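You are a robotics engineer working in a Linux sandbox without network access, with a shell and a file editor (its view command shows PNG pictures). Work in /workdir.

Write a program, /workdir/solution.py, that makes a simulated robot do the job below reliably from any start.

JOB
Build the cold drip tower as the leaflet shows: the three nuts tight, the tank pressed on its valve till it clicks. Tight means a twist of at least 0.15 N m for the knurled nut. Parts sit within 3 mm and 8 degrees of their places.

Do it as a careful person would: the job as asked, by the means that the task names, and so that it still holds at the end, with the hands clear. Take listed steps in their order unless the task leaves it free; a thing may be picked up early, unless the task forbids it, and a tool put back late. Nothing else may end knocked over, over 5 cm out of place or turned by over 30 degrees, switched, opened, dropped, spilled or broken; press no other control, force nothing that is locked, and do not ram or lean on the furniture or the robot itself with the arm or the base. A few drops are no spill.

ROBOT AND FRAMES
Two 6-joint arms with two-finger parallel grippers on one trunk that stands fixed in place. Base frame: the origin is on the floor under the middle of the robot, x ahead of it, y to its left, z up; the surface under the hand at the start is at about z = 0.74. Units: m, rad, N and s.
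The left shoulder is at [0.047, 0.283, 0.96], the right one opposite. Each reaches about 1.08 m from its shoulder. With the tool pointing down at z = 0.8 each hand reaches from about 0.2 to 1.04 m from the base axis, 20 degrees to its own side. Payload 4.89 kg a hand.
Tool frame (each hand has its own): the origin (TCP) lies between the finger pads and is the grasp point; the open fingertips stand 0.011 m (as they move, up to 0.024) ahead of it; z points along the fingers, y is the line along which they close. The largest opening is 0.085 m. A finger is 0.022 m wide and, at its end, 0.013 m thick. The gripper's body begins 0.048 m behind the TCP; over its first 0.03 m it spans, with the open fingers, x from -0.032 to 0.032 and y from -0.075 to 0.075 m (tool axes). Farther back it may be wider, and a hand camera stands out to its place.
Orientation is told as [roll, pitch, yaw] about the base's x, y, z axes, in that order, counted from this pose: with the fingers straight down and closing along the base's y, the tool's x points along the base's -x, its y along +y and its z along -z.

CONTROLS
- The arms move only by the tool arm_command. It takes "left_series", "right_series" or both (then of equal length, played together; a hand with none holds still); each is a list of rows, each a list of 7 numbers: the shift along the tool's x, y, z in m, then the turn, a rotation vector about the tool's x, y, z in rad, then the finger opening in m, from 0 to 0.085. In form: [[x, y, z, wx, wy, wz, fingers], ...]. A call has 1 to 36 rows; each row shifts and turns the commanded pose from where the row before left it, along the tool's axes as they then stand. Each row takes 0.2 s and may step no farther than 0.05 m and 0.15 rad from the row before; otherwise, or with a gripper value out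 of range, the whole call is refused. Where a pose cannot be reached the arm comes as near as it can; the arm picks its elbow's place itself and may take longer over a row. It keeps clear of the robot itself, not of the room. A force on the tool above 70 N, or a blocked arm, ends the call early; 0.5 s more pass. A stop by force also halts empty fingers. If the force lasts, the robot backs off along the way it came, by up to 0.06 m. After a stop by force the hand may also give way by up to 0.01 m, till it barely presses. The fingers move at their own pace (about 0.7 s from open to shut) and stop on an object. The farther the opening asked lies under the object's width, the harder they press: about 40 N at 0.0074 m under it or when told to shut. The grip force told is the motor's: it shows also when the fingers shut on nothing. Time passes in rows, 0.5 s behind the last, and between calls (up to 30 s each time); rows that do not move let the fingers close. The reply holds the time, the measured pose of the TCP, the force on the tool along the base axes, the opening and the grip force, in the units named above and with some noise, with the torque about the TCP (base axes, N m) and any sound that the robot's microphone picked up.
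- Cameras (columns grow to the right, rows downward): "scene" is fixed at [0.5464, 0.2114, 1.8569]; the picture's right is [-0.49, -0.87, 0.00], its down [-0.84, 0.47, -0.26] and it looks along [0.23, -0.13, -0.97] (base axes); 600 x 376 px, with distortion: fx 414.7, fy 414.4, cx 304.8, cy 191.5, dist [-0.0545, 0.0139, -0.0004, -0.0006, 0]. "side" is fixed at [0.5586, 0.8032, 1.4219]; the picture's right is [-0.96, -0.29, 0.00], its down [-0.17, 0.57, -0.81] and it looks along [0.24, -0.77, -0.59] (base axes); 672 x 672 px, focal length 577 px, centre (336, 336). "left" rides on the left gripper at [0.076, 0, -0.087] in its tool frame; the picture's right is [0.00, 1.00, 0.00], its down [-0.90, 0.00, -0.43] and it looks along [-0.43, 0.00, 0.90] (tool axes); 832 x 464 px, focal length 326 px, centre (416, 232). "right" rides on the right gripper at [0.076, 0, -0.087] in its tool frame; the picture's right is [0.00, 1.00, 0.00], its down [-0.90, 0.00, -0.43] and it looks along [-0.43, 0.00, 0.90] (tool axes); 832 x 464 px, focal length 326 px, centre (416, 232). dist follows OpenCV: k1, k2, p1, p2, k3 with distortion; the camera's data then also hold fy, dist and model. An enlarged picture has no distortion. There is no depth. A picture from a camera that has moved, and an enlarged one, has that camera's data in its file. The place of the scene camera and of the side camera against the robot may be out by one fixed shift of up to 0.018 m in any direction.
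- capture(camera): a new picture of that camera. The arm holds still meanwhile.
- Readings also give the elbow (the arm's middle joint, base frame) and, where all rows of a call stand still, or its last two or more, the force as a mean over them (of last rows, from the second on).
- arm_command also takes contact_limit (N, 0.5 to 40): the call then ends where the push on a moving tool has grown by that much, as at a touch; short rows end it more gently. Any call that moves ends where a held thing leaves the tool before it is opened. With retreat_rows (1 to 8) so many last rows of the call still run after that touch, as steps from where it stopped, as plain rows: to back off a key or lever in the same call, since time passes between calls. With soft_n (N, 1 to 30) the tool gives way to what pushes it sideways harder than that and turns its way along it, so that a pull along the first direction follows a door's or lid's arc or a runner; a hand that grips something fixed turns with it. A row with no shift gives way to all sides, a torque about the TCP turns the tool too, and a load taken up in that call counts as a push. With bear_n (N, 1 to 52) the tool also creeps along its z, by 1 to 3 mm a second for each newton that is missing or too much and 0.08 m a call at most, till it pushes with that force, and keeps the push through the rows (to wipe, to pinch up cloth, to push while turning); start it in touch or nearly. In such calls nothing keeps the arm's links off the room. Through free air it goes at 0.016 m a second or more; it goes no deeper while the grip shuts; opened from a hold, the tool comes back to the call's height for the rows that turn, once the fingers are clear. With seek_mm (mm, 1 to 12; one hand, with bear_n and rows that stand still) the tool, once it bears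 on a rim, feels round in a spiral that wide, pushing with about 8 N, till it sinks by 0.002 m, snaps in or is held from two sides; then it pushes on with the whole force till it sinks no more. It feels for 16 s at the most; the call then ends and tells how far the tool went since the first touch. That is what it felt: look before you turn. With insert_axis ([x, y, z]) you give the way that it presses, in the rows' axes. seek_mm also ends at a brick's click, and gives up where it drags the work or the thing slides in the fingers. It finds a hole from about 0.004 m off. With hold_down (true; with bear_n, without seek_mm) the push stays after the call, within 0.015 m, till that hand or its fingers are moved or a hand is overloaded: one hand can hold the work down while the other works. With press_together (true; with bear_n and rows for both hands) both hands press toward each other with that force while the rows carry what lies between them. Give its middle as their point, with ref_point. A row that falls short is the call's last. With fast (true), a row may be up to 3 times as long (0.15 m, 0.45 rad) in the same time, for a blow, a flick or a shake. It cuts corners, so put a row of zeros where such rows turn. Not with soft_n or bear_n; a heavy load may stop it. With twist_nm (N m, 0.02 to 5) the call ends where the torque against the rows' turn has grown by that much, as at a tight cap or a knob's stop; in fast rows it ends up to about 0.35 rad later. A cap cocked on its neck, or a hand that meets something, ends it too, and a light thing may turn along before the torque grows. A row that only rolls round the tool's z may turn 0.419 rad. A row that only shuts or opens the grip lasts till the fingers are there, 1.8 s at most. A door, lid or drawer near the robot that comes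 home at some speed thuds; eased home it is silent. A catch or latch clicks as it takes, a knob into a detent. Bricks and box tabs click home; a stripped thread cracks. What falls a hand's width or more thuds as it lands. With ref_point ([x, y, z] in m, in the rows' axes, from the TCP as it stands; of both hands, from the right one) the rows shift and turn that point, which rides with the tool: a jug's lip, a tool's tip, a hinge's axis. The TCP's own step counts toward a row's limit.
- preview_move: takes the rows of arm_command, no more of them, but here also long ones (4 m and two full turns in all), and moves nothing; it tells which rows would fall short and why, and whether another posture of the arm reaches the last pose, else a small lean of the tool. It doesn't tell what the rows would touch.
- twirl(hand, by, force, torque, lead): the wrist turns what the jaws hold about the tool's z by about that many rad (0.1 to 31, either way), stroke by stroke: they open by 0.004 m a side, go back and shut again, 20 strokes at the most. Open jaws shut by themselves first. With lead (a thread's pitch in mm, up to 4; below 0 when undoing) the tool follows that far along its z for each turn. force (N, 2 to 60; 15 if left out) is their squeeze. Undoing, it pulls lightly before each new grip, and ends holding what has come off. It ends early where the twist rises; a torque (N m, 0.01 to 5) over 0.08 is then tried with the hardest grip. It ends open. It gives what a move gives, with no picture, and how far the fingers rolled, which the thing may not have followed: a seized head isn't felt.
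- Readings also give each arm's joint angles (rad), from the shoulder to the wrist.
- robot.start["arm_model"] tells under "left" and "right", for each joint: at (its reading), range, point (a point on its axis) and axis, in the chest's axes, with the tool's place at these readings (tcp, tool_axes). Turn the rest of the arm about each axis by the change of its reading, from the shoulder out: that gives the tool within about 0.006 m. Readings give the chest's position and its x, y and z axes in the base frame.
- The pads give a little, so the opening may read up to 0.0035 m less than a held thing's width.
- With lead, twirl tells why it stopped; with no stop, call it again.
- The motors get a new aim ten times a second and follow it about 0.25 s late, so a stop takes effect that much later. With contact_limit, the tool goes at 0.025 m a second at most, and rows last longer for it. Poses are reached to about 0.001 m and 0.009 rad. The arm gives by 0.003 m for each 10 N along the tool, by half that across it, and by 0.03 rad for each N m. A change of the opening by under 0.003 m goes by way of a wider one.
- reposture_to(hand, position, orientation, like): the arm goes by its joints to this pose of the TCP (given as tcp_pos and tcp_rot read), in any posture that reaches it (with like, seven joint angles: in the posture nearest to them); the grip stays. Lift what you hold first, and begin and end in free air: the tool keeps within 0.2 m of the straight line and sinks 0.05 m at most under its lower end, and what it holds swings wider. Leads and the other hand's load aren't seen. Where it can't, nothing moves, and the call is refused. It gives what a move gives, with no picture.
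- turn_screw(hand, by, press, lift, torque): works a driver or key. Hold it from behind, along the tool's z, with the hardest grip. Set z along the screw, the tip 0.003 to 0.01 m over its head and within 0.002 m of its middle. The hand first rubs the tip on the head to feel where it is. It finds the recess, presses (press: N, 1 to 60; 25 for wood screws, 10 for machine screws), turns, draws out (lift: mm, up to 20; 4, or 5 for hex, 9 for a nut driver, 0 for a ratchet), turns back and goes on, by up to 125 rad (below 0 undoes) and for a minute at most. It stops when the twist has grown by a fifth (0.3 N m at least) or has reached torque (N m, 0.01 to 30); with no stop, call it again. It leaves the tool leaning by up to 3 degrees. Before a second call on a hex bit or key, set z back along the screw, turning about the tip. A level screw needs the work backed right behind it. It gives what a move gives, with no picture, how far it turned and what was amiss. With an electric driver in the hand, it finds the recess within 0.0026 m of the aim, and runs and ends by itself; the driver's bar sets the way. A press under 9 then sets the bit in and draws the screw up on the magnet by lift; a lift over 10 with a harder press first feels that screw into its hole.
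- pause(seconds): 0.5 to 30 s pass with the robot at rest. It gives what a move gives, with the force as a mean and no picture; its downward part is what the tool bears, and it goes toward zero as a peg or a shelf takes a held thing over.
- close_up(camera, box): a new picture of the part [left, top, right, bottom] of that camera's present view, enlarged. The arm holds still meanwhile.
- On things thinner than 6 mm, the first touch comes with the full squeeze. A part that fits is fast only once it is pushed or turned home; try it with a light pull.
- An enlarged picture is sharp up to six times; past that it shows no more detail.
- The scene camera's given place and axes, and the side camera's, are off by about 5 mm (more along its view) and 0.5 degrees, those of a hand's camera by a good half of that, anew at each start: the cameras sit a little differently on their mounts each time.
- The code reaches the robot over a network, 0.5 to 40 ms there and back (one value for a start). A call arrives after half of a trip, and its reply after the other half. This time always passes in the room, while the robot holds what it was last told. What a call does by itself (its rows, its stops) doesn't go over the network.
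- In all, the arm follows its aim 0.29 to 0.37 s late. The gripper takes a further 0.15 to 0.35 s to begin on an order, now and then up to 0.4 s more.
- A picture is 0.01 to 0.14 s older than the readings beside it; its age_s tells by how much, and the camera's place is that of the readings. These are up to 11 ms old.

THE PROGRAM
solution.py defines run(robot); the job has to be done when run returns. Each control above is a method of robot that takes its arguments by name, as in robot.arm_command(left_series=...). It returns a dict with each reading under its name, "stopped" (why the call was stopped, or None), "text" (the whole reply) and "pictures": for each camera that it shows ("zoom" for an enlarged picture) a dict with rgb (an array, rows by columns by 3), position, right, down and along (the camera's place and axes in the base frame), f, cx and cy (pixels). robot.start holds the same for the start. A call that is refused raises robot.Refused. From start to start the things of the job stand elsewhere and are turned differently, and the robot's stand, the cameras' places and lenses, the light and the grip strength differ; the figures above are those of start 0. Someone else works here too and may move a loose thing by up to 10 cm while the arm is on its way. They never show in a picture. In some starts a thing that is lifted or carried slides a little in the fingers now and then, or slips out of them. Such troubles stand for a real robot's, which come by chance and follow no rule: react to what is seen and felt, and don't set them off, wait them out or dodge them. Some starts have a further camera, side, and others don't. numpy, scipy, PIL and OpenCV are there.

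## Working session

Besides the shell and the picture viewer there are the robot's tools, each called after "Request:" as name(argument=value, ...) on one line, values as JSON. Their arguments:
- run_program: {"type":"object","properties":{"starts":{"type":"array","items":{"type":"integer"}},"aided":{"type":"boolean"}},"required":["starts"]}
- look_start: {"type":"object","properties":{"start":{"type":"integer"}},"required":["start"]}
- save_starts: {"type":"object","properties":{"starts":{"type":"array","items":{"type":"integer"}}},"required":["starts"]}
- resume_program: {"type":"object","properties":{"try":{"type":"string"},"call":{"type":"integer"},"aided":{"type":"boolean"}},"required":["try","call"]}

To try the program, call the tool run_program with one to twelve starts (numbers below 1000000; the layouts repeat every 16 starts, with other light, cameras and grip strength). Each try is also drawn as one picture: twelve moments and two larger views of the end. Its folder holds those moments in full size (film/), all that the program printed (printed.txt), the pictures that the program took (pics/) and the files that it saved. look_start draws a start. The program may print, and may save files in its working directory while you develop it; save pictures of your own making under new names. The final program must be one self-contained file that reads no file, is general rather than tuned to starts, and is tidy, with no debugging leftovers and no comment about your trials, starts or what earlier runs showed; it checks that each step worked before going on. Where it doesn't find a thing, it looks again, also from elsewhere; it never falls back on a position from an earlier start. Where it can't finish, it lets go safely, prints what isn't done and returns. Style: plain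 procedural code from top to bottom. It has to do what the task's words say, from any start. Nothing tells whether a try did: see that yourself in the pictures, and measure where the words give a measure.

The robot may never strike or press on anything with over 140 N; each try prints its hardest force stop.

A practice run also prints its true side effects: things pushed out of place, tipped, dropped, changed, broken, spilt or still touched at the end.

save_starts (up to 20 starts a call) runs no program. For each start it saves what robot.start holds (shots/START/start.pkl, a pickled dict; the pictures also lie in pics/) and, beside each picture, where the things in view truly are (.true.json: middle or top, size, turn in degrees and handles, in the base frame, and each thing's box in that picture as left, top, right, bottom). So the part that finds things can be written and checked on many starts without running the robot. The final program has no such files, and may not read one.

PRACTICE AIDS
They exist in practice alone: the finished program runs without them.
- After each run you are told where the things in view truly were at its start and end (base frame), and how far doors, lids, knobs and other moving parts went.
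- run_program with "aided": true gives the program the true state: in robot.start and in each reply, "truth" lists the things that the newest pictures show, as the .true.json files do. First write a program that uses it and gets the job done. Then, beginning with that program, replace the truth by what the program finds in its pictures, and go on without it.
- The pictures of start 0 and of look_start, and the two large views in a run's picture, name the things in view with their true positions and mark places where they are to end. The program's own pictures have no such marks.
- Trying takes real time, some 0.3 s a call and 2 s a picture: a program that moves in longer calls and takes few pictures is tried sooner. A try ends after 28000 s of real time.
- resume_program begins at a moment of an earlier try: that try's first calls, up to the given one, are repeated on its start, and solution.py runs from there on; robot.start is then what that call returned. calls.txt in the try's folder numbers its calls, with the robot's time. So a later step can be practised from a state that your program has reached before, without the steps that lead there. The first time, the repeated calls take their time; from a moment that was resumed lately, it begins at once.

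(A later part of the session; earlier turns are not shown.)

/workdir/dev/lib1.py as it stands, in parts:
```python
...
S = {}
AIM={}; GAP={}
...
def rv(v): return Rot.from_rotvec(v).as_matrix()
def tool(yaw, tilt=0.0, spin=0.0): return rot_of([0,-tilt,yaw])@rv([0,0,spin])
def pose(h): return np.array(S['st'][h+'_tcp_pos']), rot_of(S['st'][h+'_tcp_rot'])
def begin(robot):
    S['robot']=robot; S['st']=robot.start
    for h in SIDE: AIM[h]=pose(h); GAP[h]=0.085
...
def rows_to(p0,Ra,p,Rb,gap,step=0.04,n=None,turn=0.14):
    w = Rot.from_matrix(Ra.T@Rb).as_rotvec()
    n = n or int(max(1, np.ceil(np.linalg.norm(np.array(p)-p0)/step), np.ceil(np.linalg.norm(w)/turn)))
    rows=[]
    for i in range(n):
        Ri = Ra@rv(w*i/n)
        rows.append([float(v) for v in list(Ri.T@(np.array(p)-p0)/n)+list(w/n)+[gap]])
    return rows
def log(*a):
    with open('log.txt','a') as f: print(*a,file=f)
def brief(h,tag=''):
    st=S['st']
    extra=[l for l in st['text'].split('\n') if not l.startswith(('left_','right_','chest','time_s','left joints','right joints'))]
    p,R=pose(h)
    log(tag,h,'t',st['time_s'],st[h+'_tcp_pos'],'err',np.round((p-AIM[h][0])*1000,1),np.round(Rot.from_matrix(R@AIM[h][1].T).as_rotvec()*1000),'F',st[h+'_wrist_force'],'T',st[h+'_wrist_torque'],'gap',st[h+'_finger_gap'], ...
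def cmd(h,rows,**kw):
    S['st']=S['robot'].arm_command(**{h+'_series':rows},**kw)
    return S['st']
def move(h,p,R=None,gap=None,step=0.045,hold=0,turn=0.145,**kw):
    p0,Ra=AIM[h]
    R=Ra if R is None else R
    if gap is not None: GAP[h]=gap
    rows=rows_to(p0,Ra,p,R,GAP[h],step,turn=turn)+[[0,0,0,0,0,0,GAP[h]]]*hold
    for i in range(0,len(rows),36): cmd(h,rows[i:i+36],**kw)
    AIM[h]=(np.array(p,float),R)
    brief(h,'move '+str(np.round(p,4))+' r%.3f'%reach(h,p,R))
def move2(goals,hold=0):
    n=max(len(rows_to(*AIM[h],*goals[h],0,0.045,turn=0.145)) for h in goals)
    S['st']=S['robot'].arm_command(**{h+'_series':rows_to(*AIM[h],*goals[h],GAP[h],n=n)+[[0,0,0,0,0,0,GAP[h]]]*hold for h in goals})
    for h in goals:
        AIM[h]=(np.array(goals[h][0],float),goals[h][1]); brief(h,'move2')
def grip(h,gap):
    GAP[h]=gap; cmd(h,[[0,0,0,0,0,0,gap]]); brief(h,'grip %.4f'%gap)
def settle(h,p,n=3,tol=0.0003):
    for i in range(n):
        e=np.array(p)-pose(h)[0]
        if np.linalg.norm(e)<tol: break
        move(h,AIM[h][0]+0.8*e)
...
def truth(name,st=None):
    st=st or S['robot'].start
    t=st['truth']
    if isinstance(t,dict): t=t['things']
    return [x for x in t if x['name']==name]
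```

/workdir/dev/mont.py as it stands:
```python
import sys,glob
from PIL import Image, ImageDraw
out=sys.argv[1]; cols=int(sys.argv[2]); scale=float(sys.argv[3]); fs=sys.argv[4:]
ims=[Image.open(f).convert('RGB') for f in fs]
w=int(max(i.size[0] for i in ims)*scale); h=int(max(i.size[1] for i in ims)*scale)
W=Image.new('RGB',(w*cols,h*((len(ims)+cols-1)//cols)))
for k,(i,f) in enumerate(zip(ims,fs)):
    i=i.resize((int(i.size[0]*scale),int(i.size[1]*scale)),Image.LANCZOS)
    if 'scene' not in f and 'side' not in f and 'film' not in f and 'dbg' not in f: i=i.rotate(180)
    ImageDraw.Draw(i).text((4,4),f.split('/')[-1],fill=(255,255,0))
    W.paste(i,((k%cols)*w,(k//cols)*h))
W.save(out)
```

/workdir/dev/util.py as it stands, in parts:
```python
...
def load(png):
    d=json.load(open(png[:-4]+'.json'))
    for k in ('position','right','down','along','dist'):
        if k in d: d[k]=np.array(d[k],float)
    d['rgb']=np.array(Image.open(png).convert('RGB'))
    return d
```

View /workdir/pics/leaflet.png

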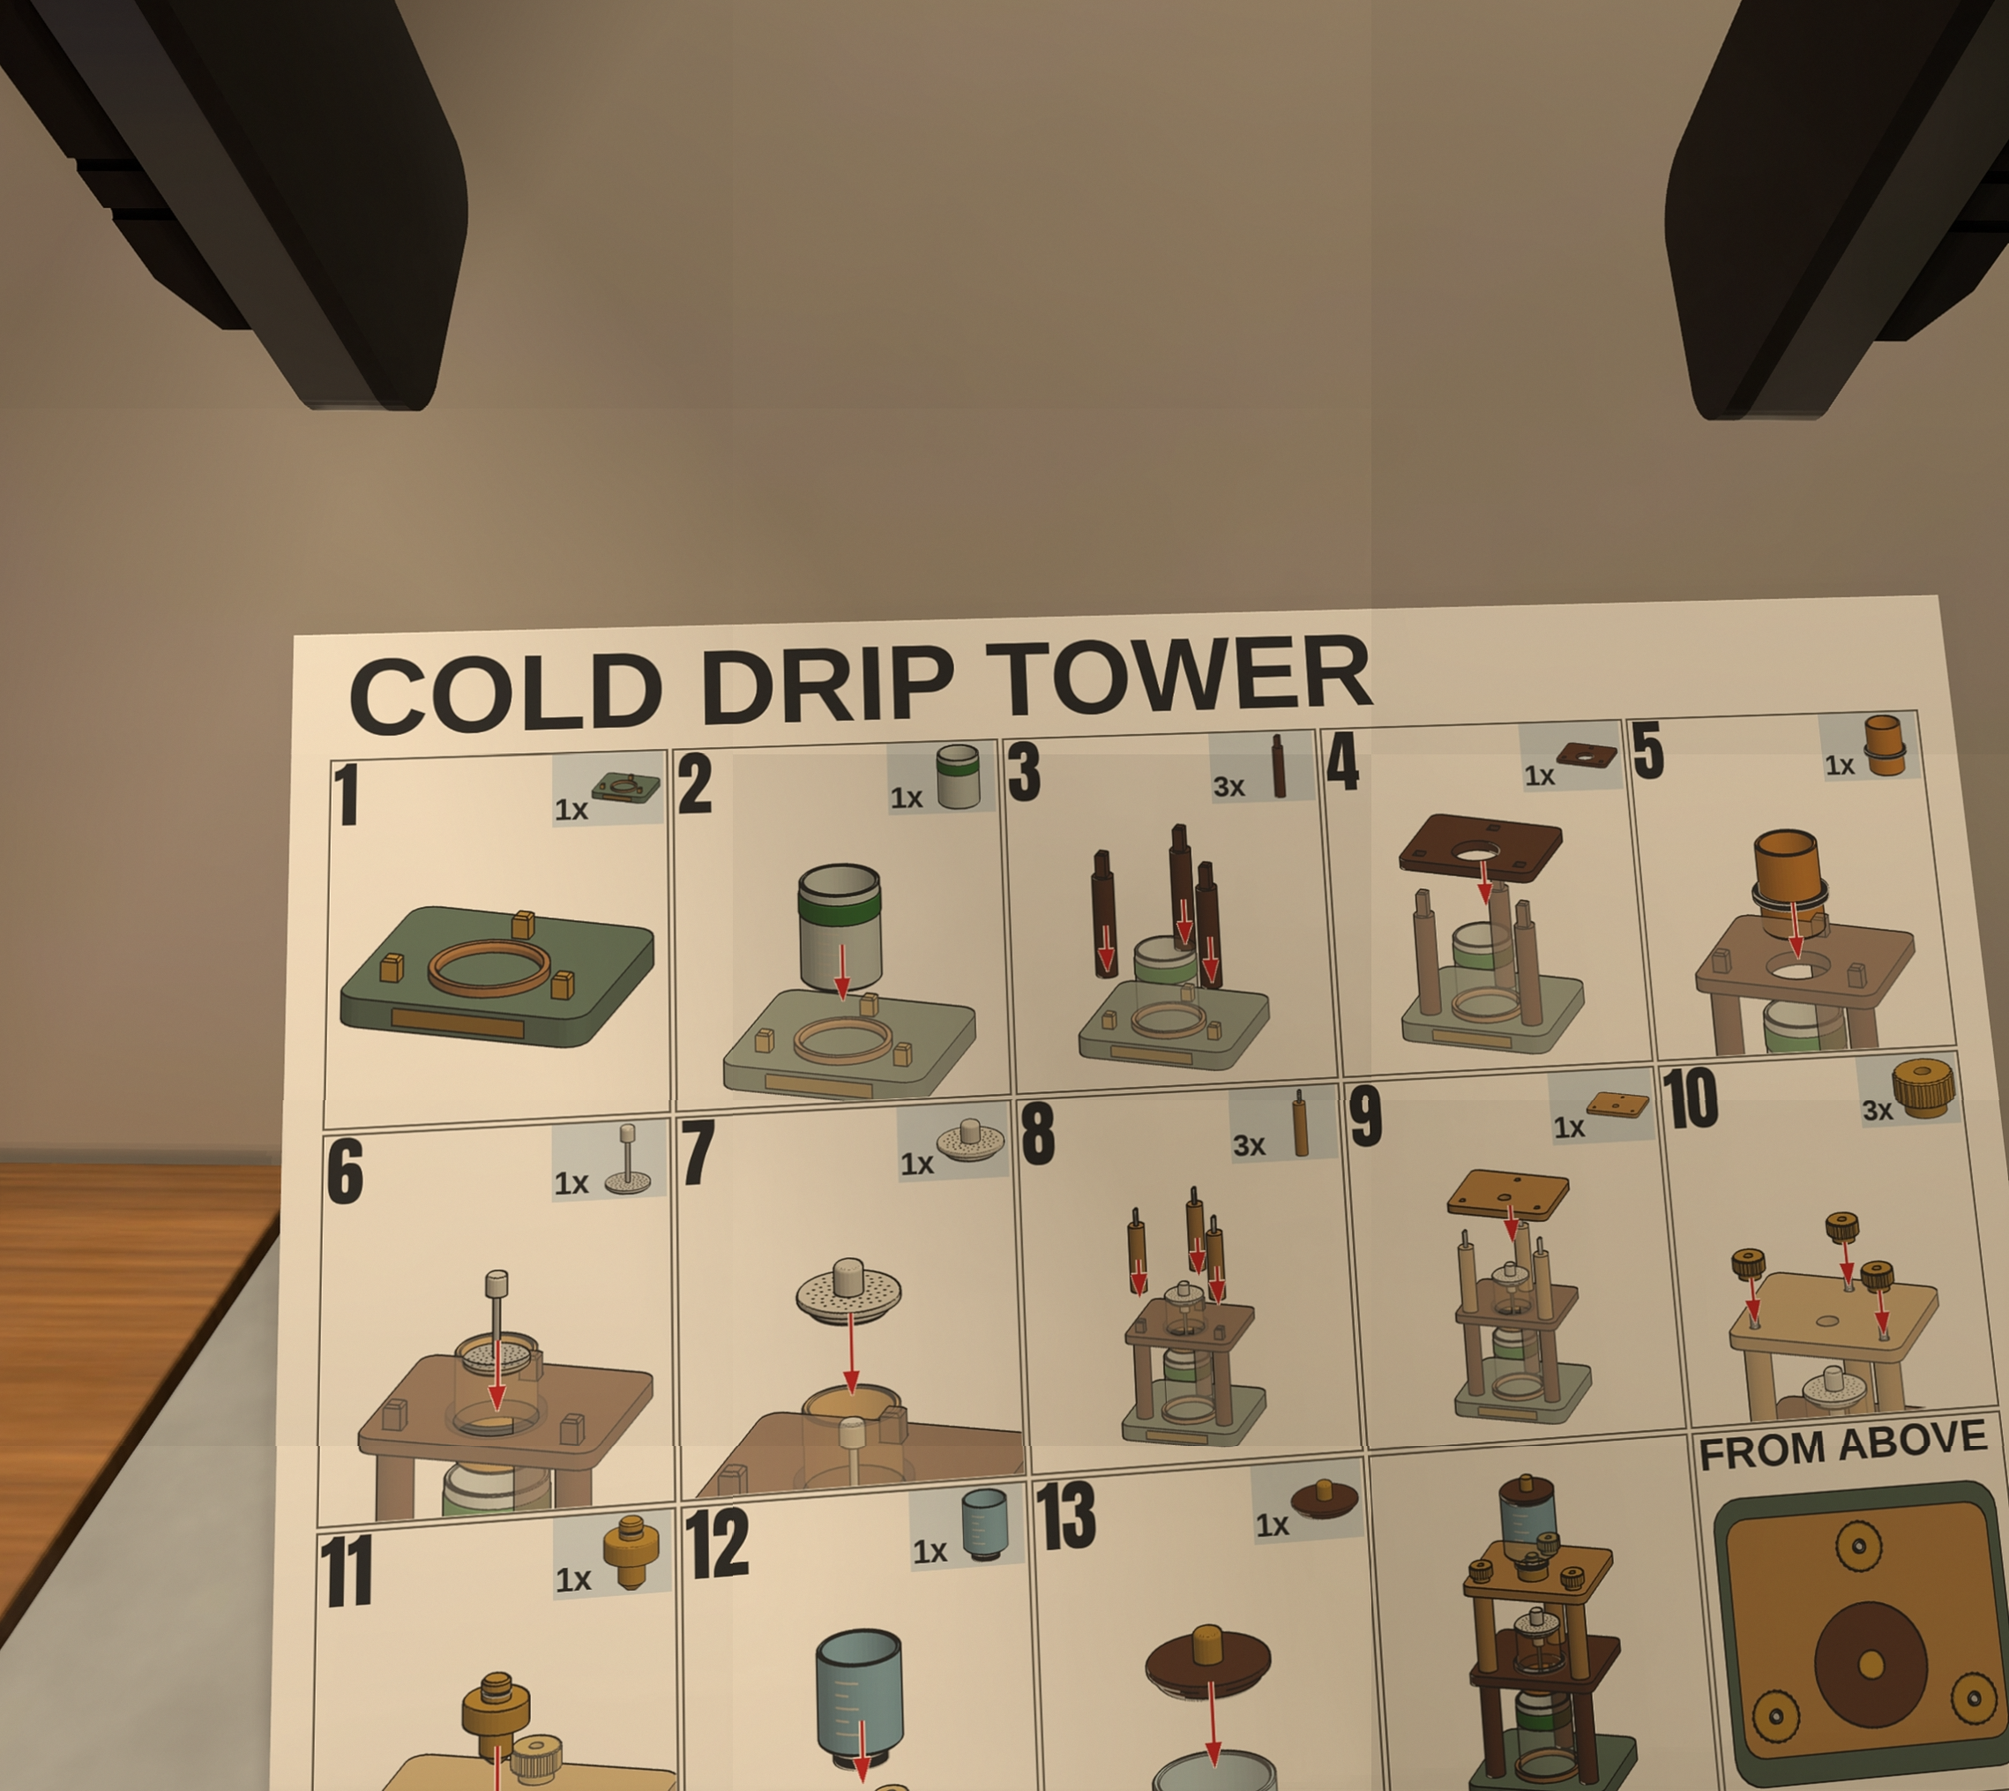

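```bash
cd /workdir; python3 - <<'E'
import pickle,json
s=pickle.load(open('shots/0/start.pkl','rb'))
print(s.keys())
print(json.dumps(s['arm_model'])[:3000])
print(open('shots/0/pics/000_side.true.json').read()[:2500])
E
```

```text
dict_keys(['stopped', 'text', 'time_s', 'left_tcp_pos', 'left_tcp_rot', 'left_wrist_force', 'left_wrist_torque', 'left_finger_gap', 'left_finger_force', 'left_joint angles', 'left_elbow', 'right_tcp_pos', 'right_tcp_rot', 'right_wrist_force', 'right_wrist_torque', 'right_finger_gap', 'right_finger_force', 'right_joint angles', 'right_elbow', 'chest position', 'chest axes', 'pictures', 'arm_model'])
{"left": {"at": [0.09285, -0.06877, 0.0, 1.77779, 1.70903, 1.5708, 0.09285], "range": [[-2.96706, 2.96706], [-1.65806, 1.95477], [0.0, 0.0], [0.03491, 2.86234], [-1.15192, 4.76475], [-2.96706, 2.96706], [-3.05433, 3.05433]], "point": [[0.06, 0.42, 0.0], [0.0472, 0.2826, 0.0], [0.0472, 0.2826, 0.0], [0.0303, 0.4157, 0.424], [0.4169, 0.3797, 0.37], [0.4051, 0.2533, 0.37], [0.5047, 0.244, 0.27]], "axis": [[0.0, 0.0, -1.0], [0.0928, 0.9957, 0.0], [0.0, 0.0, 0.0], [0.0928, 0.9957, 0.0], [-0.0928, -0.9957, 0.0], [0.9957, -0.0928, 0.0], [0.0, 0.0001, 1.0]], "slides": [false, false, false, false, false, false, false], "tcp": [0.5047, 0.244, 0.1279], "tool_axes": [[-1.0, 0.0001, 0.0], [0.0001, 1.0, -0.0001], [0.0, -0.0001, -1.0]]}, "right": {"at": [0.03508, 0.20944, 0.0, 1.64201, 1.85145, 1.5708, 0.03508], "range": [[-2.96706, 2.96706], [-1.65806, 1.95477], [0.0, 0.0], [0.03491, 2.86234], [-1.15192, 4.76475], [-2.96706, 2.96706], [-3.05433, 3.05433]], "point": [[0.06, -0.42, 0.0], [0.0552, -0.2821, 0.0], [0.0552, -0.2821, 0.0], [0.1481, -0.4099, 0.4157], [0.5245, -0.3967, 0.3071], [0.5201, -0.2698, 0.3071], [0.62, -0.2663, 0.2071]], "axis": [[0.0, 0.0, 1.0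], [-0.0351, 0.9994, 0.0], [0.0, 0.0, 0.0], [-0.0351, 0.9994, 0.0], [0.0351, -0.9994, 0.0], [-0.9994, -0.0351, 0.0], [0.0, -0.0001, -1.0]], "slides": [false, false, false, false, false, false, false], "tcp": [0.62, -0.2663, 0.0651], "tool_axes": [[-1.0, 0.0, 0.0], [0.0, 1.0, -0.0001], [0.0, -0.0001, -1.0]]}}
{"time_s": 0.0, "things": [{"name": "tower base", "centre": [0.834, 0.031, 0.757], "size": [0.15, 0.135, 0.034], "yaw": -79.0, "tilt": 0, "foot_top_z": [0.74, 0.774], "box": [271, 331, 355, 394]}, {"name": "dark leg", "centre": [0.91, -0.179, 0.807], "size": [0.02, 0.02, 0.124], "yaw": -88.0, "tilt": 0, "foot_top_z": [0.745, 0.869], "box": [306, 243, 316, 299]}, {"name": "pale leg", "centre": [0.848, -0.181, 0.798], "size": [0.02, 0.02, 0.107], "yaw": -88.0, "tilt": 0, "foot_top_z": [0.745, 0.852], "box": [335, 255, 345, 303]}, {"name": "dark leg", "centre": [0.914, -0.258, 0.807], "size": [0.02, 0.02, 0.124], "yaw": -88.0, "tilt": 0, "foot_top_z": [0.745, 0.869], "box": [317, 226, 326, 280]}, {"name": "pale leg", "centre": [0.852, -0.261, 0.798], "size": [0.02, 0.02, 0.107], "yaw": -88.0, "tilt": 0, "foot_top_z": [0.745, 0.852], "box": [345, 237, 354, 284]}, {"name": "dark leg", "centre": [0.917, -0.338, 0.807], "size": [0.02, 0.02, 0.124], "yaw": -88.0, "tilt": 0, "foot_top_z": [0.745, 0.869], "box": [327, 211, 335, 263]}, {"name": "pale leg", "centre": [0.855, -0.341, 0.798], "size": [0.02, 0.02, 0.107], "yaw": -88.0, "tilt": 0, "foot_top_z": [0.745, 0.852], "box": [353, 221, 362, 266]}, {"name": "dark deck", "centre": [0.875, 0.33, 0.766], "size": [0.138, 0.112, 0.01], "yaw": -90.0, "tilt": 0, "foot_top_z": [0.761, 0.771], "box": [160, 431, 272, 525]}, {"name": "pale deck", "centre": [0.725, 0.33, 0.766], "size": [0.138, 0.112, 0.01], "yaw": -90.0, "tilt": 0, "foot_top_z":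 [0.761, 0.771], "box": [264, 453, 371, 556]}, {"name": "coffee carafe", "centre": [0.726, -0.363, 0.783], "size": [0.058, 0.058, 0.076], "yaw": -49.0, "tilt": 0, "foot_top_z": [0.745, 0.821], "box": [401, 232, 430, 274]}, {"name": "filter cup", "centre": [1.045, -0.066, 0.773], "size": [0.056, 0.056, 0.066], "yaw": -162.0, "tilt": 0, "foot_top_z": [0.74, 0.806], "box": [216, 283, 244, 323]}, {"name": "filter sieve", "centre": [0.695, -0.001, 0.767], "size": [0.038, 0.038, 0.054], "yaw": -128.0, "tilt": 0, "foot_top_z": [0.74, 0.794], "box": [383, 343, 404, 375]}, {"name": "shower plate", "centre": [0.64, 0.092, 0.751], "size": [0.049, 0.049, 0.023], "yaw": 161.0, "tilt": 0, "foot_top_z": [0.74, 0.763], "box": [399, 396, 429, 418]}, {"name": "drip valve", "centre": [0.93, -0.461, 0.761], "size": [0.032, 0.032, 0.042], "yaw": -33.0, "tilt": 0, "foot_top_z": [0.74, 0.782], "box": [335, 223, 347, 240]}, {"name": "tank lid", "centre": [0.675, -0.27, 0.756], "size": [0.059, 0.059, 0.023], 
```

```bash
cd /workdir; cat >> dev/lib1.py <<'E'
def touch(h,d,lim=3,step=0.004,**kw):
    p0,R=AIM[h]; rows=rows_to(p0,R,p0+np.array(d),R,GAP[h],step)
    st=cmd(h,rows,contact_limit=lim,**kw)
    AIM[h]=(p0+np.array(d),R); brief(h,'touch')
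    if st['stopped']: AIM[h]=(pose(h)[0],R)
    return st['stopped']
def cap(h): return S['robot'].capture(camera=h)['pictures'][h]
E
cat > dev/e4.py <<'E'
def run(robot):
    begin(robot)
    h='right'
    move(h,[0.76,-0.10,0.85],tool(0,0))
    for g in (0.085,0.07,0.055,0.04,0.02,0.0):
        move(h,[0.76,-0.10,0.772],gap=g,hold=4)
        touch(h,[0,0,-0.03],lim=2,step=0.001)
        S['st']=robot.pause(seconds=0.5); brief(h,'after')
        move(h,AIM[h][0]+[0,0,0.01],hold=2)
    t=truth('tower base')[0]; yaw=np.radians(t['yaw'])
    c=np.array(t['centre'])-rv([0,0,yaw])@[0,0.015,0]
    move(h,[0.76,-0.10,0.85],gap=0.085)
    h='left'
    R=tool(yaw+np.pi/2-0.8,0)
    move2({'right':([0.6,-0.3,1.0],tool(0,0))})
    move(h,[c[0],c[1],0.83],R,hold=2); cap(h)
    move(h,[c[0],c[1],0.778],R,step=0.01,hold=2); cap(h)
    grip(h,0.06); cap(h)
    move(h,[c[0],c[1],0.79],R,step=0.002,hold=4); cap(h)
    move(h,[0.75,0.03,0.79],R,step=0.005,hold=4); cap(h)
    move(h,[0.75,0.03,0.79],rv([0,0,0.8])@R,turn=0.05,hold=4); cap(h)
    touch(h,[0,0,-0.02],lim=12,step=0.002)
    grip(h,0.085)
    move(h,[0.75,0.03,0.9],hold=2); cap(h)
E
cat dev/lib1.py dev/e4.py > solution.py
```

```text
(no output)
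```

Request:
run_program(starts=[0], aided=true)

```text
start 0: the program ran to its end; ended at 73 s after 43 calls; force stops 0; side effects: none; picture: runs/008_start0/film.png
truly, at the start (base frame, m): tower base middle [0.834, 0.031, 0.757], turned -79.0 degrees; dark leg middle [0.91, -0.179, 0.807], turned -88.0 degrees; pale leg middle [0.848, -0.181, 0.798], turned -88.0 degrees; dark leg middle [0.914, -0.258, 0.807], turned -88.0 degrees; pale leg middle [0.852, -0.261, 0.798], turned -88.0 degrees; dark leg middle [0.917, -0.338, 0.807], turned -88.0 degrees; pale leg middle [0.855, -0.341, 0.798], turned -88.0 degrees; dark deck middle [0.875, 0.33, 0.766], turned -90.0 degrees; pale deck middle [0.725, 0.33, 0.766], turned -90.0 degrees; coffee carafe middle [0.726, -0.363, 0.783], turned -49.0 degrees; filter cup middle [1.045, -0.066, 0.773], turned -162.0 degrees; filter sieve middle [0.695, -0.001, 0.767], turned -128.0 degrees; shower plate middle [0.64, 0.092, 0.751], turned 161.0 degrees; drip valve middle [0.93, -0.461, 0.761], turned -33.0 degrees; tank lid middle [0.675, -0.27, 0.756], turned 45.0 degrees; knurled nut middle [0.827, 0.209, 0.753], turned 39.0 degrees
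truly, at the end (base frame, m): tower base middle [0.891, -0.014, 0.757], turned -79.0 degrees; dark leg middle [0.91, -0.179, 0.807], turned -88.0 degrees; pale leg middle [0.848, -0.181, 0.798], turned -88.0 degrees; dark leg middle [0.914, -0.258, 0.807], turned -88.0 degrees; pale leg middle [0.852, -0.261, 0.798], turned -88.0 degrees; dark leg middle [0.917, -0.338, 0.807], turned -88.0 degrees; pale leg middle [0.855, -0.341, 0.798], turned -88.0 degrees; dark deck middle [0.875, 0.33, 0.766], turned -90.0 degrees; pale deck middle [0.725, 0.33, 0.766], turned -90.0 degrees; coffee carafe middle [0.726, -0.363, 0.783], turned -49.0 degrees; filter cup middle [1.045, -0.066, 0.773], turned -162.0 degrees; filter sieve middle [0.695, -0.001, 0.767], turned -128.0 degrees; shower plate middle [0.64, 0.092, 0.751], turned 161.0 degrees; drip valve middle [0.93, -0.461, 0.761], turned -33.0 degrees; tank lid middle [0.675, -0.27, 0.756], turned 45.0 degrees; knurled nut middle [0.827, 0.209, 0.753], turned 39.0 degrees
```

```bash
cd /workdir; cut -c1-330 runs/008_start0/log.txt
```

```text
move [ 0.76 -0.1   0.85] r0.671 right t 3.0 [0.7621, -0.0992, 0.8503] err [2.1 0.8 0.3] [0. 0. 0.] F [-0.5, -0.8, -0.4] T [0.01, 0.02, 0.0] gap 0.0855 0.1 None []
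move [ 0.76  -0.1    0.772] r0.660 right t 5.7 [0.7606, -0.0982, 0.7713] err [ 0.6  1.8 -0.7] [0. 0. 0.] F [-0.7, 0.1, -0.8] T [-0.02, -0.02, 0.0] gap 0.0855 0.0 None []
touch right t 10.0 [0.7592, -0.1, 0.7558] err [-0.8  0.  13.8] [-2.  0.  0.] F [-0.2, -0.2, 0.2] T [0.02, 0.01, -0.01] gap 0.0855 0.1 stopped in row 19 (right hand): the force on the tool changed by as much as was asked; the commanded pose now lies on the row's line, as far along as the tool got ["stopped in row 19 (right hand):
after right t 11.1 [0.7593, -0.1, 0.7559] err [0.1 0.  0.1] [0. 0. 0.] F [-0.1, 0.6, 0.4] T [0.02, -0.01, 0.02] gap 0.0855 0.3 None []
move [ 0.7592 -0.1     0.7658] r0.659 right t 12.3 [0.759, -0.1001, 0.7661] err [-0.2 -0.1  0.3] [0. 0. 0.] F [0.7, -0.5, -0.8] T [0.01, -0.02, -0.03] gap 0.0855 0.0 None []
move [ 0.76  -0.1    0.772] r0.660 right t 13.9 [0.7599, -0.1004, 0.7721] err [-0.1 -0.4  0.1] [0. 0. 0.] F [0.0, -0.3, -0.2] T [0.03, 0.0, 0.0] gap 0.0704 0.1 None []
touch right t 16.3 [0.7613, -0.0995, 0.7662] err [ 1.3  0.5 24.2] [0. 0. 0.] F [0.8, -0.1, 0.0] T [-0.02, -0.02, -0.03] gap 0.0704 0.0 stopped in row 9 (right hand): the force on the tool changed by as much as was asked; the commanded pose now lies on the row's line, as far along as the tool got ["stopped in row 9 (right hand): 
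after right t 17.3 [0.7613, -0.0996, 0.7662] err [ 0.  -0.1  0. ] [0. 0. 0.] F [-0.4, 0.4, -0.3] T [0.0, 0.02, -0.03] gap 0.0704 0.0 None []
move [ 0.7613 -0.0995  0.7762] r0.662 right t 18.6 [0.7606, -0.1002, 0.7762] err [-0.7 -0.7  0. ] [0. 0. 0.] F [-0.1, 0.5, -0.2] T [-0.01, -0.01, -0.01] gap 0.0704 0.0 None []
move [ 0.76  -0.1    0.772] r0.660 right t 20.2 [0.7594, -0.1006, 0.7721] err [-0.6 -0.6  0.1] [0. 0. 0.] F [-0.1, 0.4, 0.0] T [0.01, -0.02, -0.01] gap 0.0552 0.0 None []
touch right t 21.6 [0.7594, -0.1004, 0.7699] err [-0.6 -0.4 27.9] [0. 0. 0.] F [-0.3, 0.1, -0.4] T [0.0, 0.01, 0.0] gap 0.0552 0.0 stopped in row 5 (right hand): the force on the tool changed by as much as was asked; the commanded pose now lies on the row's line, as far along as the tool got ["stopped in row 5 (right hand): the 
after right t 22.7 [0.7595, -0.1005, 0.7699] err [ 0.1 -0.1  0. ] [0. 0. 0.] F [0.7, -0.5, -0.6] T [-0.01, 0.01, 0.0] gap 0.0552 0.0 None []
move [ 0.7594 -0.1004  0.7799] r0.660 right t 23.9 [0.7596, -0.1005, 0.7795] err [ 0.2 -0.1 -0.4] [0. 0. 0.] F [0.9, 0.7, -0.1] T [-0.04, -0.02, 0.02] gap 0.0552 0.0 None []
move [ 0.76  -0.1    0.772] r0.660 right t 25.6 [0.7601, -0.0994, 0.7725] err [0.1 0.6 0.5] [0. 0. 0.] F [0.3, 0.8, -0.5] T [0.0, 0.01, -0.01] gap 0.0403 0.0 None []
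touch right t 28.4 [0.7599, -0.0995, 0.7624] err [-0.1  0.5 20.4] [0. 0. 0.] F [0.3, 0.2, 0.6] T [0.01, -0.02, 0.0] gap 0.0403 0.1 stopped in row 12 (right hand): the force on the tool changed by as much as was asked; the commanded pose now lies on the row's line, as far along as the tool got ["stopped in row 12 (right hand): th
after right t 29.4 [0.76, -0.0994, 0.7624] err [0.1 0.1 0. ] [0. 0. 0.] F [0.9, 0.4, 0.0] T [0.02, 0.01, -0.03] gap 0.0403 0.0 None []
move [ 0.7599 -0.0995  0.7724] r0.660 right t 30.7 [0.7598, -0.0995, 0.7728] err [-0.1  0.   0.4] [0. 0. 0.] F [-0.6, -0.2, 0.3] T [0.01, -0.03, 0.02] gap 0.0403 0.0 None []
move [ 0.76  -0.1    0.772] r0.660 right t 32.9 [0.7598, -0.0995, 0.7727] err [-0.2  0.5  0.7] [0. 0. 0.] F [-0.3, -0.5, -0.2] T [-0.01, 0.0, 0.03] gap 0.0205 0.1 None []
touch right t 35.8 [0.7592, -0.1, 0.7639] err [-0.8  0.  21.9] [0. 0. 0.] F [-0.5, 0.0, 1.4] T [-0.02, -0.04, -0.01] gap 0.0205 0.0 stopped in row 11 (right hand): the force on the tool changed by as much as was asked; the commanded pose now lies on the row's line, as far along as the tool got ["stopped in row 11 (right hand): t
after right t 36.8 [0.7593, -0.1, 0.7639] err [0.1 0.  0. ] [0. 0. 0.] F [0.3, -0.5, -0.3] T [0.01, -0.01, 0.0] gap 0.0205 0.0 None []
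move [ 0.7592 -0.1     0.7739] r0.660 right t 38.0 [0.7593, -0.1001, 0.7733] err [ 0.1 -0.1 -0.6] [0. 0. 0.] F [0.6, 0.1, 0.6] T [-0.01, 0.0, 0.0] gap 0.0205 0.1 None []
move [ 0.76  -0.1    0.772] r0.660 right t 39.6 [0.7605, -0.0998, 0.7714] err [ 0.5  0.2 -0.6] [0. 0. 0.] F [-0.2, -0.1, 0.8] T [0.0, 0.02, -0.02] gap 0.0 29.8 None []
touch right t 42.3 [0.7611, -0.1, 0.7638] err [ 1.1  0.  21.8] [0. 0. 0.] F [0.2, -0.4, -0.1] T [-0.02, -0.02, -0.01] gap 0.0 30.0 stopped in row 11 (right hand): the force on the tool changed by as much as was asked; the commanded pose now lies on the row's line, as far along as the tool got ["stopped in row 11 (right hand): th
after right t 43.4 [0.7611, -0.0999, 0.7638] err [0.  0.1 0. ] [0. 0. 0.] F [-1.2, -0.9, -0.4] T [0.03, 0.0, 0.01] gap 0.0 29.6 None []
move [ 0.7611 -0.1     0.7738] r0.661 right t 44.6 [0.7608, -0.1005, 0.7739] err [-0.3 -0.5  0.1] [0. 0. 0.] F [-0.7, -0.3, 0.2] T [0.03, 0.0, -0.01] gap 0.0 29.9 None []
move [ 0.76 -0.1   0.85] r0.671 right t 46.3 [0.7594, -0.1, 0.8505] err [-0.6  0.   0.5] [ 2. -2.  0.] F [0.0, 0.2, 0.1] T [0.02, 0.03, -0.01] gap 0.0851 0.1 None []
move2 right t 48.5 [0.6004, -0.3016, 1.0] err [ 0.4 -1.6  0. ] [ 2. -5.  0.] F [0.5, -0.4, 0.1] T [-0.01, 0.0, 0.02] gap 0.0851 0.1 None []
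move [0.8193 0.0281 0.83  ] r0.752 left t 51.7 [0.8163, 0.0281, 0.83] err [-3. -0.  0.] [-1. -1.  0.] F [0.8, -0.7, 0.2] T [0.03, 0.03, -0.02] gap 0.0854 0.0 None []
move [0.8193 0.0281 0.778 ] r0.746 left t 54.0 [0.8188, 0.0282, 0.778] err [-0.5  0.1  0. ] [-1. -1.  2.] F [0.9, -0.3, 0.5] T [0.02, 0.06, -0.02] gap 0.0854 0.0 None []
grip 0.0600 left t 55.5 [0.8189, 0.0281, 0.7786] err [-0.4 -0.   0.6] [ 0. -1.  2.] F [0.3, 0.2, 1.9] T [0.08, -0.02, 0.01] gap 0.0605 1.2 None []
move [0.8193 0.0281 0.79  ] r0.747 left t 58.4 [0.8193, 0.0277, 0.7902] err [ 0.  -0.4  0.2] [-1. -1.  2.] F [0.4, -0.2, 0.5] T [0.0, 0.0, 0.02] gap 0.0605 0.1 None []
move [0.75 0.03 0.79] r0.685 left t 62.7 [0.7501, 0.0302, 0.7901] err [0.1 0.2 0.1] [-1. -1.  2.] F [-0.6, -0.2, 0.1] T [0.01, -0.01, -0.02] gap 0.0605 0.0 None []
move [0.75 0.03 0.79] r0.685 left t 67.4 [0.7504, 0.0295, 0.79] err [ 0.4 -0.5  0. ] [ 0. -2. -2.] F [0.3, -0.1, -0.2] T [0.0, -0.03, -0.01] gap 0.0605 0.0 None []
touch left t 70.3 [0.7506, 0.0303, 0.7702] err [0.6 0.3 0.2] [ 0.  0. -2.] F [0.3, -0.1, 0.5] T [0.0, -0.01, -0.01] gap 0.0605 0.1 None []
grip 0.0850 left t 71.5 [0.7506, 0.0303, 0.7702] err [0.6 0.3 0.2] [ 0.  0. -2.] F [-0.5, -0.2, -0.6] T [0.01, 0.04, 0.02] gap 0.0854 0.1 None []
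move [0.75 0.03 0.9 ] r0.705 left t 73.2 [0.7514, 0.0294, 0.8973] err [ 1.4 -0.6 -2.7] [ 0.  0. -2.] F [0.0, -0.5, -0.2] T [-0.01, -0.02, 0.02] gap 0.0854 0.1 None []
```

View /workdir/runs/008_start0/film.png

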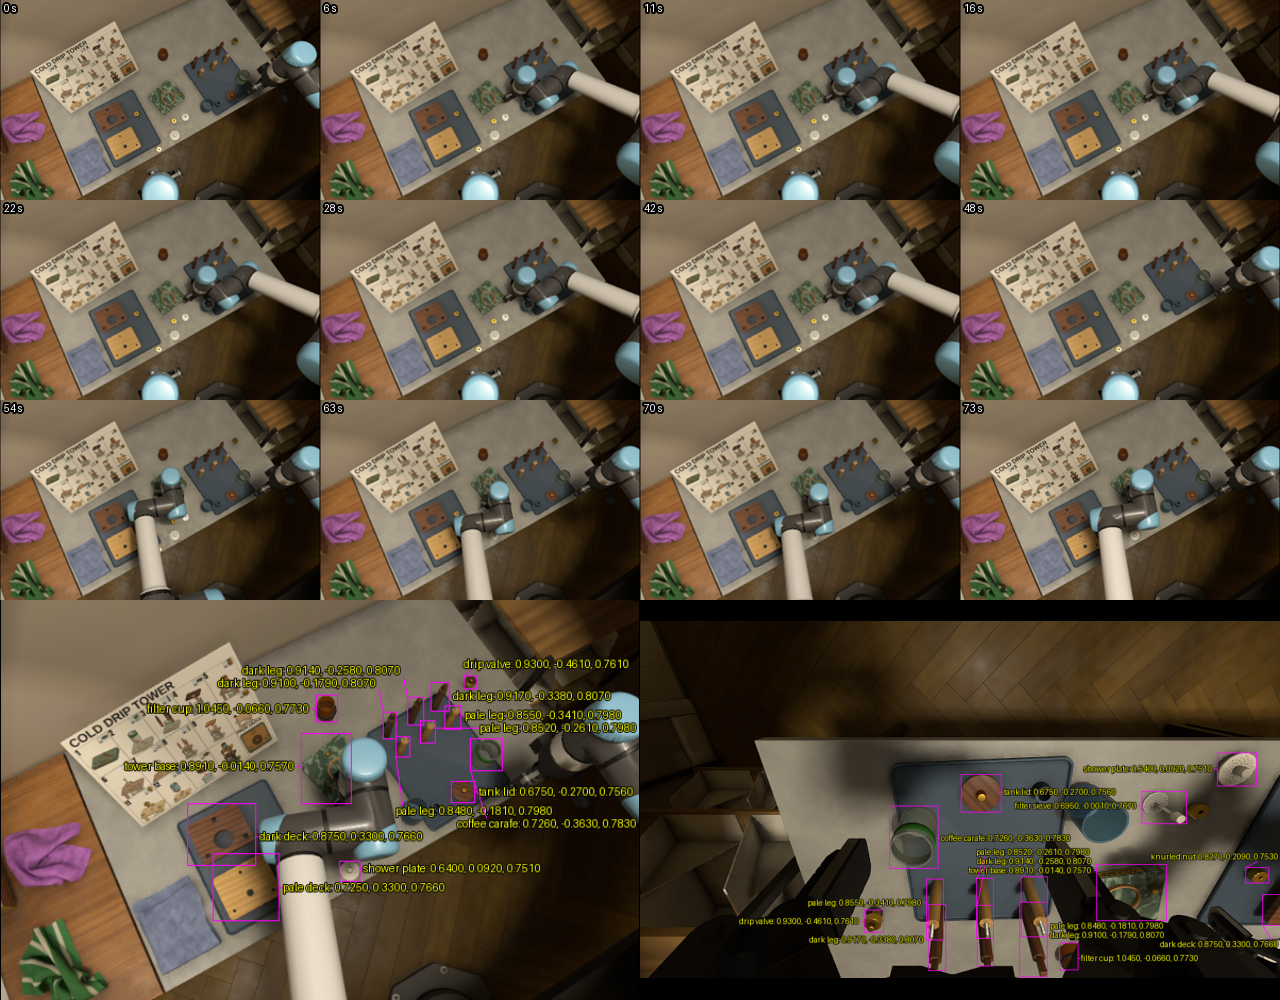

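```bash
cd /workdir; ls runs/008_start0/pics/*left.png; python3 dev/mont.py pics/m1.png 2 0.6 $(ls runs/008_start0/pics/*_left.png | sed -n 2,5p)
```

```text
runs/008_start0/pics/000_left.png
runs/008_start0/pics/037_left.png
runs/008_start0/pics/040_left.png
runs/008_start0/pics/042_left.png
runs/008_start0/pics/044_left.png
runs/008_start0/pics/047_left.png
runs/008_start0/pics/049_left.png
runs/008_start0/pics/054_left.png
```

View /workdir/pics/m1.png

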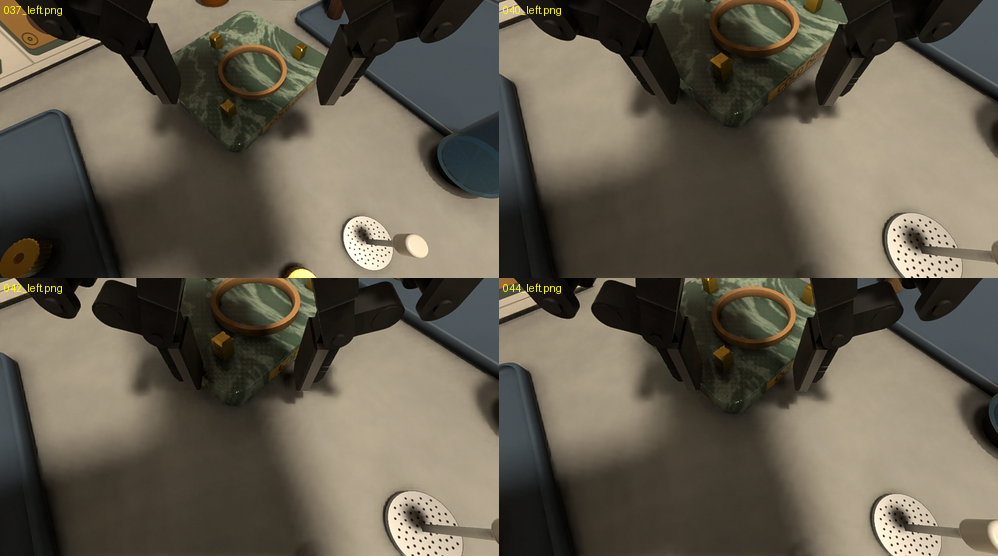

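```bash
cd /workdir; cat >> dev/lib1.py <<'E'
KNOWN={}
def see(h='scene'):
    st=S['robot'].capture(camera=h); t=st['truth']
    if isinstance(t,dict): t=t['things']
    return t
def tpose(t):
    yaw=np.radians(t['yaw']); off={'tower base':15,'dark deck':18,'pale deck':18}.get(t['name'],0)*0.001
    return np.array([t['centre'][0],t['centre'][1],t['foot_top_z'][0]])-rv([0,0,yaw])@[0,off,0],yaw
def where(name,near=None,cams=('scene',)):
    for c in cams:
        ts=[t for t in see(c) if t['name']==name]
        if near is not None: ts=sorted([t for t in ts if np.linalg.norm(np.array(t['centre'])[:2]-near[:2])<0.15],key=lambda t:np.linalg.norm(np.array(t['centre'])-near))
        if ts:
            log('   truth',ts[0]['name'],ts[0]['centre'],ts[0]['yaw'],ts[0]['tilt'],ts[0]['foot_top_z']); return tpose(ts[0])
    log('   not seen',name)
def tip(g): return 0.01085+np.sqrt(0.05715**2-(g/2-0.0059)**2)-0.04385
E
cat > dev/e4.py <<'E'
def run(robot):
    begin(robot)
    c,yaw=tpose(truth('tower base')[0])
    h='left'
    R=tool(yaw+np.pi/2-0.8,0)
    move(h,[c[0],c[1],0.86],R,hold=2)
    c,yaw=where('tower base',cams=(h,))
    move(h,[c[0],c[1],0.83],R,hold=2)
    c,yaw=where('tower base',cams=(h,))
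    move(h,[c[0],c[1],0.7775],R,step=0.01,hold=2); cap(h)
    grip(h,0.06); cap(h)
    move(h,[c[0],c[1],0.79],R,step=0.002,hold=4); where('tower base',cams=(h,))
    move(h,[0.79,0.03,0.79],R,step=0.005,hold=4); where('tower base',cams=(h,))
    move(h,[0.79,0.03,0.79],rv([0,0,0.8])@R,turn=0.05,hold=4); where('tower base',cams=(h,))
    touch(h,[0,0,-0.02],lim=12,step=0.002)
    grip(h,0.085)
    move(h,[0.79,0.03,0.9],hold=2); where('tower base',cams=(h,))
E
cat dev/lib1.py dev/e4.py > solution.py
```

```text
(no output)
```

Request:
run_program(starts=[0], aided=true)

```text
start 0: the program ran to its end; ended at 25 s after 18 calls; force stops 0; side effects: none; picture: runs/009_start0/film.png
truly, at the start (base frame, m): tower base middle [0.834, 0.031, 0.757], turned -79.0 degrees; dark leg middle [0.91, -0.179, 0.807], turned -88.0 degrees; pale leg middle [0.848, -0.181, 0.798], turned -88.0 degrees; dark leg middle [0.914, -0.258, 0.807], turned -88.0 degrees; pale leg middle [0.852, -0.261, 0.798], turned -88.0 degrees; dark leg middle [0.917, -0.338, 0.807], turned -88.0 degrees; pale leg middle [0.855, -0.341, 0.798], turned -88.0 degrees; dark deck middle [0.875, 0.33, 0.766], turned -90.0 degrees; pale deck middle [0.725, 0.33, 0.766], turned -90.0 degrees; coffee carafe middle [0.726, -0.363, 0.783], turned -49.0 degrees; filter cup middle [1.045, -0.066, 0.773], turned -162.0 degrees; filter sieve middle [0.695, -0.001, 0.767], turned -128.0 degrees; shower plate middle [0.64, 0.092, 0.751], turned 161.0 degrees; drip valve middle [0.93, -0.461, 0.761], turned -33.0 degrees; tank lid middle [0.675, -0.27, 0.756], turned 45.0 degrees; knurled nut middle [0.827, 0.209, 0.753], turned 39.0 degrees
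truly, at the end (base frame, m): tower base middle [0.798, 0.043, 0.757], turned -34.0 degrees; dark leg middle [0.91, -0.179, 0.807], turned -88.0 degrees; pale leg middle [0.848, -0.181, 0.798], turned -88.0 degrees; dark leg middle [0.914, -0.258, 0.807], turned -88.0 degrees; pale leg middle [0.852, -0.261, 0.798], turned -88.0 degrees; dark leg middle [0.917, -0.338, 0.807], turned -88.0 degrees; pale leg middle [0.855, -0.341, 0.798], turned -88.0 degrees; dark deck middle [0.875, 0.33, 0.766], turned -90.0 degrees; pale deck middle [0.725, 0.33, 0.766], turned -90.0 degrees; coffee carafe middle [0.726, -0.363, 0.783], turned -49.0 degrees; filter cup middle [1.045, -0.066, 0.773], turned -162.0 degrees; filter sieve middle [0.695, -0.001, 0.767], turned -128.0 degrees; shower plate middle [0.64, 0.092, 0.751], turned 161.0 degrees; drip valve middle [0.93, -0.461, 0.761], turned -33.0 degrees; tank lid middle [0.675, -0.27, 0.756], turned 45.0 degrees; knurled nut middle [0.827, 0.209, 0.753], turned 39.0 degrees
```

```bash
cd /workdir; cut -c1-230 runs/009_start0/log.txt
```

```text
move [0.8193 0.0281 0.86  ] r0.757 left t 3.1 [0.8203, 0.0298, 0.8606] err [1.  1.7 0.6] [-2.  1.  4.] F [-0.2, -0.1, 0.0] T [-0.02, 0.01, 0.01] gap 0.0854 0.0 None []
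   truth tower base [0.834, 0.031, 0.757] -79.0 0 [0.74, 0.774]
move [0.8193 0.0281 0.83  ] r0.752 left t 4.4 [0.8186, 0.0303, 0.8312] err [-0.7  2.2  1.2] [-3. -1.  4.] F [0.2, -0.5, -0.4] T [-0.02, -0.01, -0.02] gap 0.0854 0.0 None []
   truth tower base [0.834, 0.031, 0.757] -79.0 0 [0.74, 0.774]
move [0.8193 0.0281 0.7775] r0.746 left t 6.7 [0.8193, 0.0275, 0.7781] err [ 0.  -0.6  0.6] [-3. -1.  4.] F [0.3, 0.4, 0.3] T [0.0, 0.03, 0.0] gap 0.0854 0.1 None []
grip 0.0600 left t 8.8 [0.8188, 0.0272, 0.778] err [-0.5 -0.9  0.5] [ 0.  0. -1.] F [-3.9, -2.3, 0.6] T [0.0, -0.17, 0.07] gap 0.0676 39.9 None []
move [0.8193 0.0281 0.79  ] r0.747 left t 11.7 [0.8193, 0.0281, 0.7898] err [ 0.  -0.  -0.2] [0. 0. 1.] F [0.6, 0.4, -9.8] T [0.0, 0.12, 0.01] gap 0.0676 39.1 None []
   truth tower base [0.833, 0.031, 0.769] -80.0 0 [0.751, 0.786]
move [0.79 0.03 0.79] r0.720 left t 14.4 [0.7904, 0.031, 0.7904] err [0.4 1.  0.4] [ 1. -3.  1.] F [0.0, -0.1, -9.7] T [-0.01, 0.13, -0.01] gap 0.0676 39.6 None []
   truth tower base [0.805, 0.034, 0.77] -80.0 0 [0.752, 0.787]
move [0.79 0.03 0.79] r0.720 left t 19.1 [0.7893, 0.0303, 0.7897] err [-0.7  0.3 -0.3] [ 4.  1. -4.] F [-0.2, 0.1, -10.5] T [-0.14, 0.1, 0.01] gap 0.0676 39.2 None []
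   truth tower base [0.797, 0.043, 0.769] -34.0 0 [0.752, 0.786]
touch left t 22.0 [0.7899, 0.0302, 0.778] err [-0.1  0.2  8. ] [ 4. -1. -4.] F [-1.9, 1.0, -6.3] T [-0.05, -0.19, 0.08] gap 0.0676 39.1 stopped in row 11 (left hand): the force on the tool changed by as much as was asked; the comm
grip 0.0850 left t 23.4 [0.79, 0.0301, 0.778] err [ 0.1 -0.1  0. ] [ 4. -2. -3.] F [-0.1, 0.2, -0.2] T [0.02, 0.02, 0.0] gap 0.0853 0.1 None []
move [0.79 0.03 0.9 ] r0.739 left t 25.1 [0.7897, 0.0293, 0.8998] err [-0.3 -0.7 -0.2] [ 4. -2. -2.] F [-0.7, 0.4, -0.2] T [-0.04, 0.02, -0.04] gap 0.0853 0.1 None []
   truth tower base [0.798, 0.043, 0.757] -34.0 0 [0.74, 0.774]
```

```bash
cd /workdir; cat >> dev/lib1.py <<'E'
POSTS=np.array([(0,56,0),(-52,-20,0),(52,-20,0)])*0.001
def wrapa(a,p=2*np.pi): return (a+p/2)%p-p/2
def pause(h,s=0.5):
    S['st']=S['robot'].pause(seconds=s); brief(h,'pause')
def pick(h,name,near,z,width,R=None,op=None,squeeze=0.008,hover=0.07,dz=None):
    R=tool(0,0) if R is None else R
    op=op or min(0.085,width+0.025)
    p=np.array(near,float)
    up=max(AIM[h][0][2],p[2]+z+hover)
    move(h,[AIM[h][0][0],AIM[h][0][1],up])
    move(h,[p[0],p[1],up],R,gap=op)
    for k in range(2):
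        move(h,[p[0],p[1],p[2]+z+hover],R,hold=2)
        q=where(name,p,cams=(h,'scene'))
        if q is None: yaw=0; break
        d=np.linalg.norm(q[0]-p); p,yaw=q
        if d<0.01: break
    move(h,p+[0,0,z],R,step=0.015,hold=1); settle(h,p+[0,0,z])
    grip(h,max(0,width-squeeze))
    off=pose(h)[0]-p
    move(h,AIM[h][0]+[0,0,0.02],step=0.005)
    return off,yaw
def put(h,name,target,off,R,depth,lim=8,op=None,high=1.0,release=True):
    t=np.array(target)+off
    move(h,[AIM[h][0][0],AIM[h][0][1],high+off[2]])
    move(h,[t[0],t[1],high+off[2]],R)
    move(h,t+[0,0,depth+0.004],step=0.02,hold=1); settle(h,t+[0,0,depth+0.004])
    where(name,np.array(target),cams=(h,))
    touch(h,[0,0,-depth-0.008],lim=lim,step=0.002)
    log('   >>>',name,'short by',np.round((pose(h)[0]-t)*1000,1))
    if release:
        grip(h,op or min(0.085,S['st'][h+'_finger_gap']+0.015))
        move(h,AIM[h][0]+[0,0,0.07],step=0.02,hold=1)
        where(name,np.array(target),cams=(h,))
E
cat > dev/e5.py <<'E'
def run(robot):
    begin(robot)
    T={}
    for t in robot.start['truth']: T.setdefault(t['name'],[]).append(tpose(t))
    c,yaw=T['tower base'][0]
    h='left'
    R=tool(yaw+np.pi/2-0.8,0)
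    off,yaw=pick(h,'tower base',c,0.0375,0.0704,R,squeeze=0.012)
    site=np.array([0.772,0.05,0.74]); Y=-np.pi/2
    put(h,'tower base',site,off,rv([0,0,Y-yaw])@R,0.005,lim=12,high=0.76)
    site,Y=where('tower base',cams=(h,))
    move(h,[0.6,0.3,1.05],tool(0,0))
    h='right'
    off,_=pick(h,'coffee carafe',T['coffee carafe'][0][0],0.066,0.057,squeeze=0.005)
    put(h,'coffee carafe',site+[0,0,0.02],off,tool(0,0),0.007,high=0.89)
    for k,(p,yaw) in enumerate(sorted(T['dark leg'],key=lambda t:-t[0][1])):
        R=tool(yaw+np.pi/2,0)
        off,yaw=pick(h,'dark leg',p,0.126,0.010,R,op=0.03,hover=0.05)
        put(h,'dark leg',site+rv([0,0,Y])@POSTS[[1,0,2][k]]+[0,0,0.02],rv([0,0,Y-yaw])@off,rv([0,0,Y-yaw])@R,0.014,lim=12,high=0.90)
    move(h,[0.6,-0.3,1.05],tool(0,0))
    h='left'
    p,yaw=T['dark deck'][0]
    R=tool(yaw,0)
    g=p+rv([0,0,yaw])@[0,0.047,0]
    move(h,[g[0],g[1],0.86],R,gap=0.07,hold=2)
    p,yaw=where('dark deck',cams=(h,)); g=p+rv([0,0,yaw])@[0,0.0475,0]
    move(h,g+[0,0,0.04],R,gap=0.066,hold=2); settle(h,g+[0,0,0.04]); cap(h)
    touch(h,[0,0,-0.026],lim=5); grip(h,0.04); cap(h)
    off=pose(h)[0]-p
    move(h,AIM[h][0]+[0,0,0.03],step=0.005,hold=2); where('dark deck',cams=(h,))
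    put(h,'dark deck',site+[0,0,0.12],rv([0,0,Y-yaw])@off,rv([0,0,Y-yaw])@R,0.024,lim=8,high=0.92,op=0.064)
E
cat dev/lib1.py dev/e5.py > solution.py
```

```text
(no output)
```

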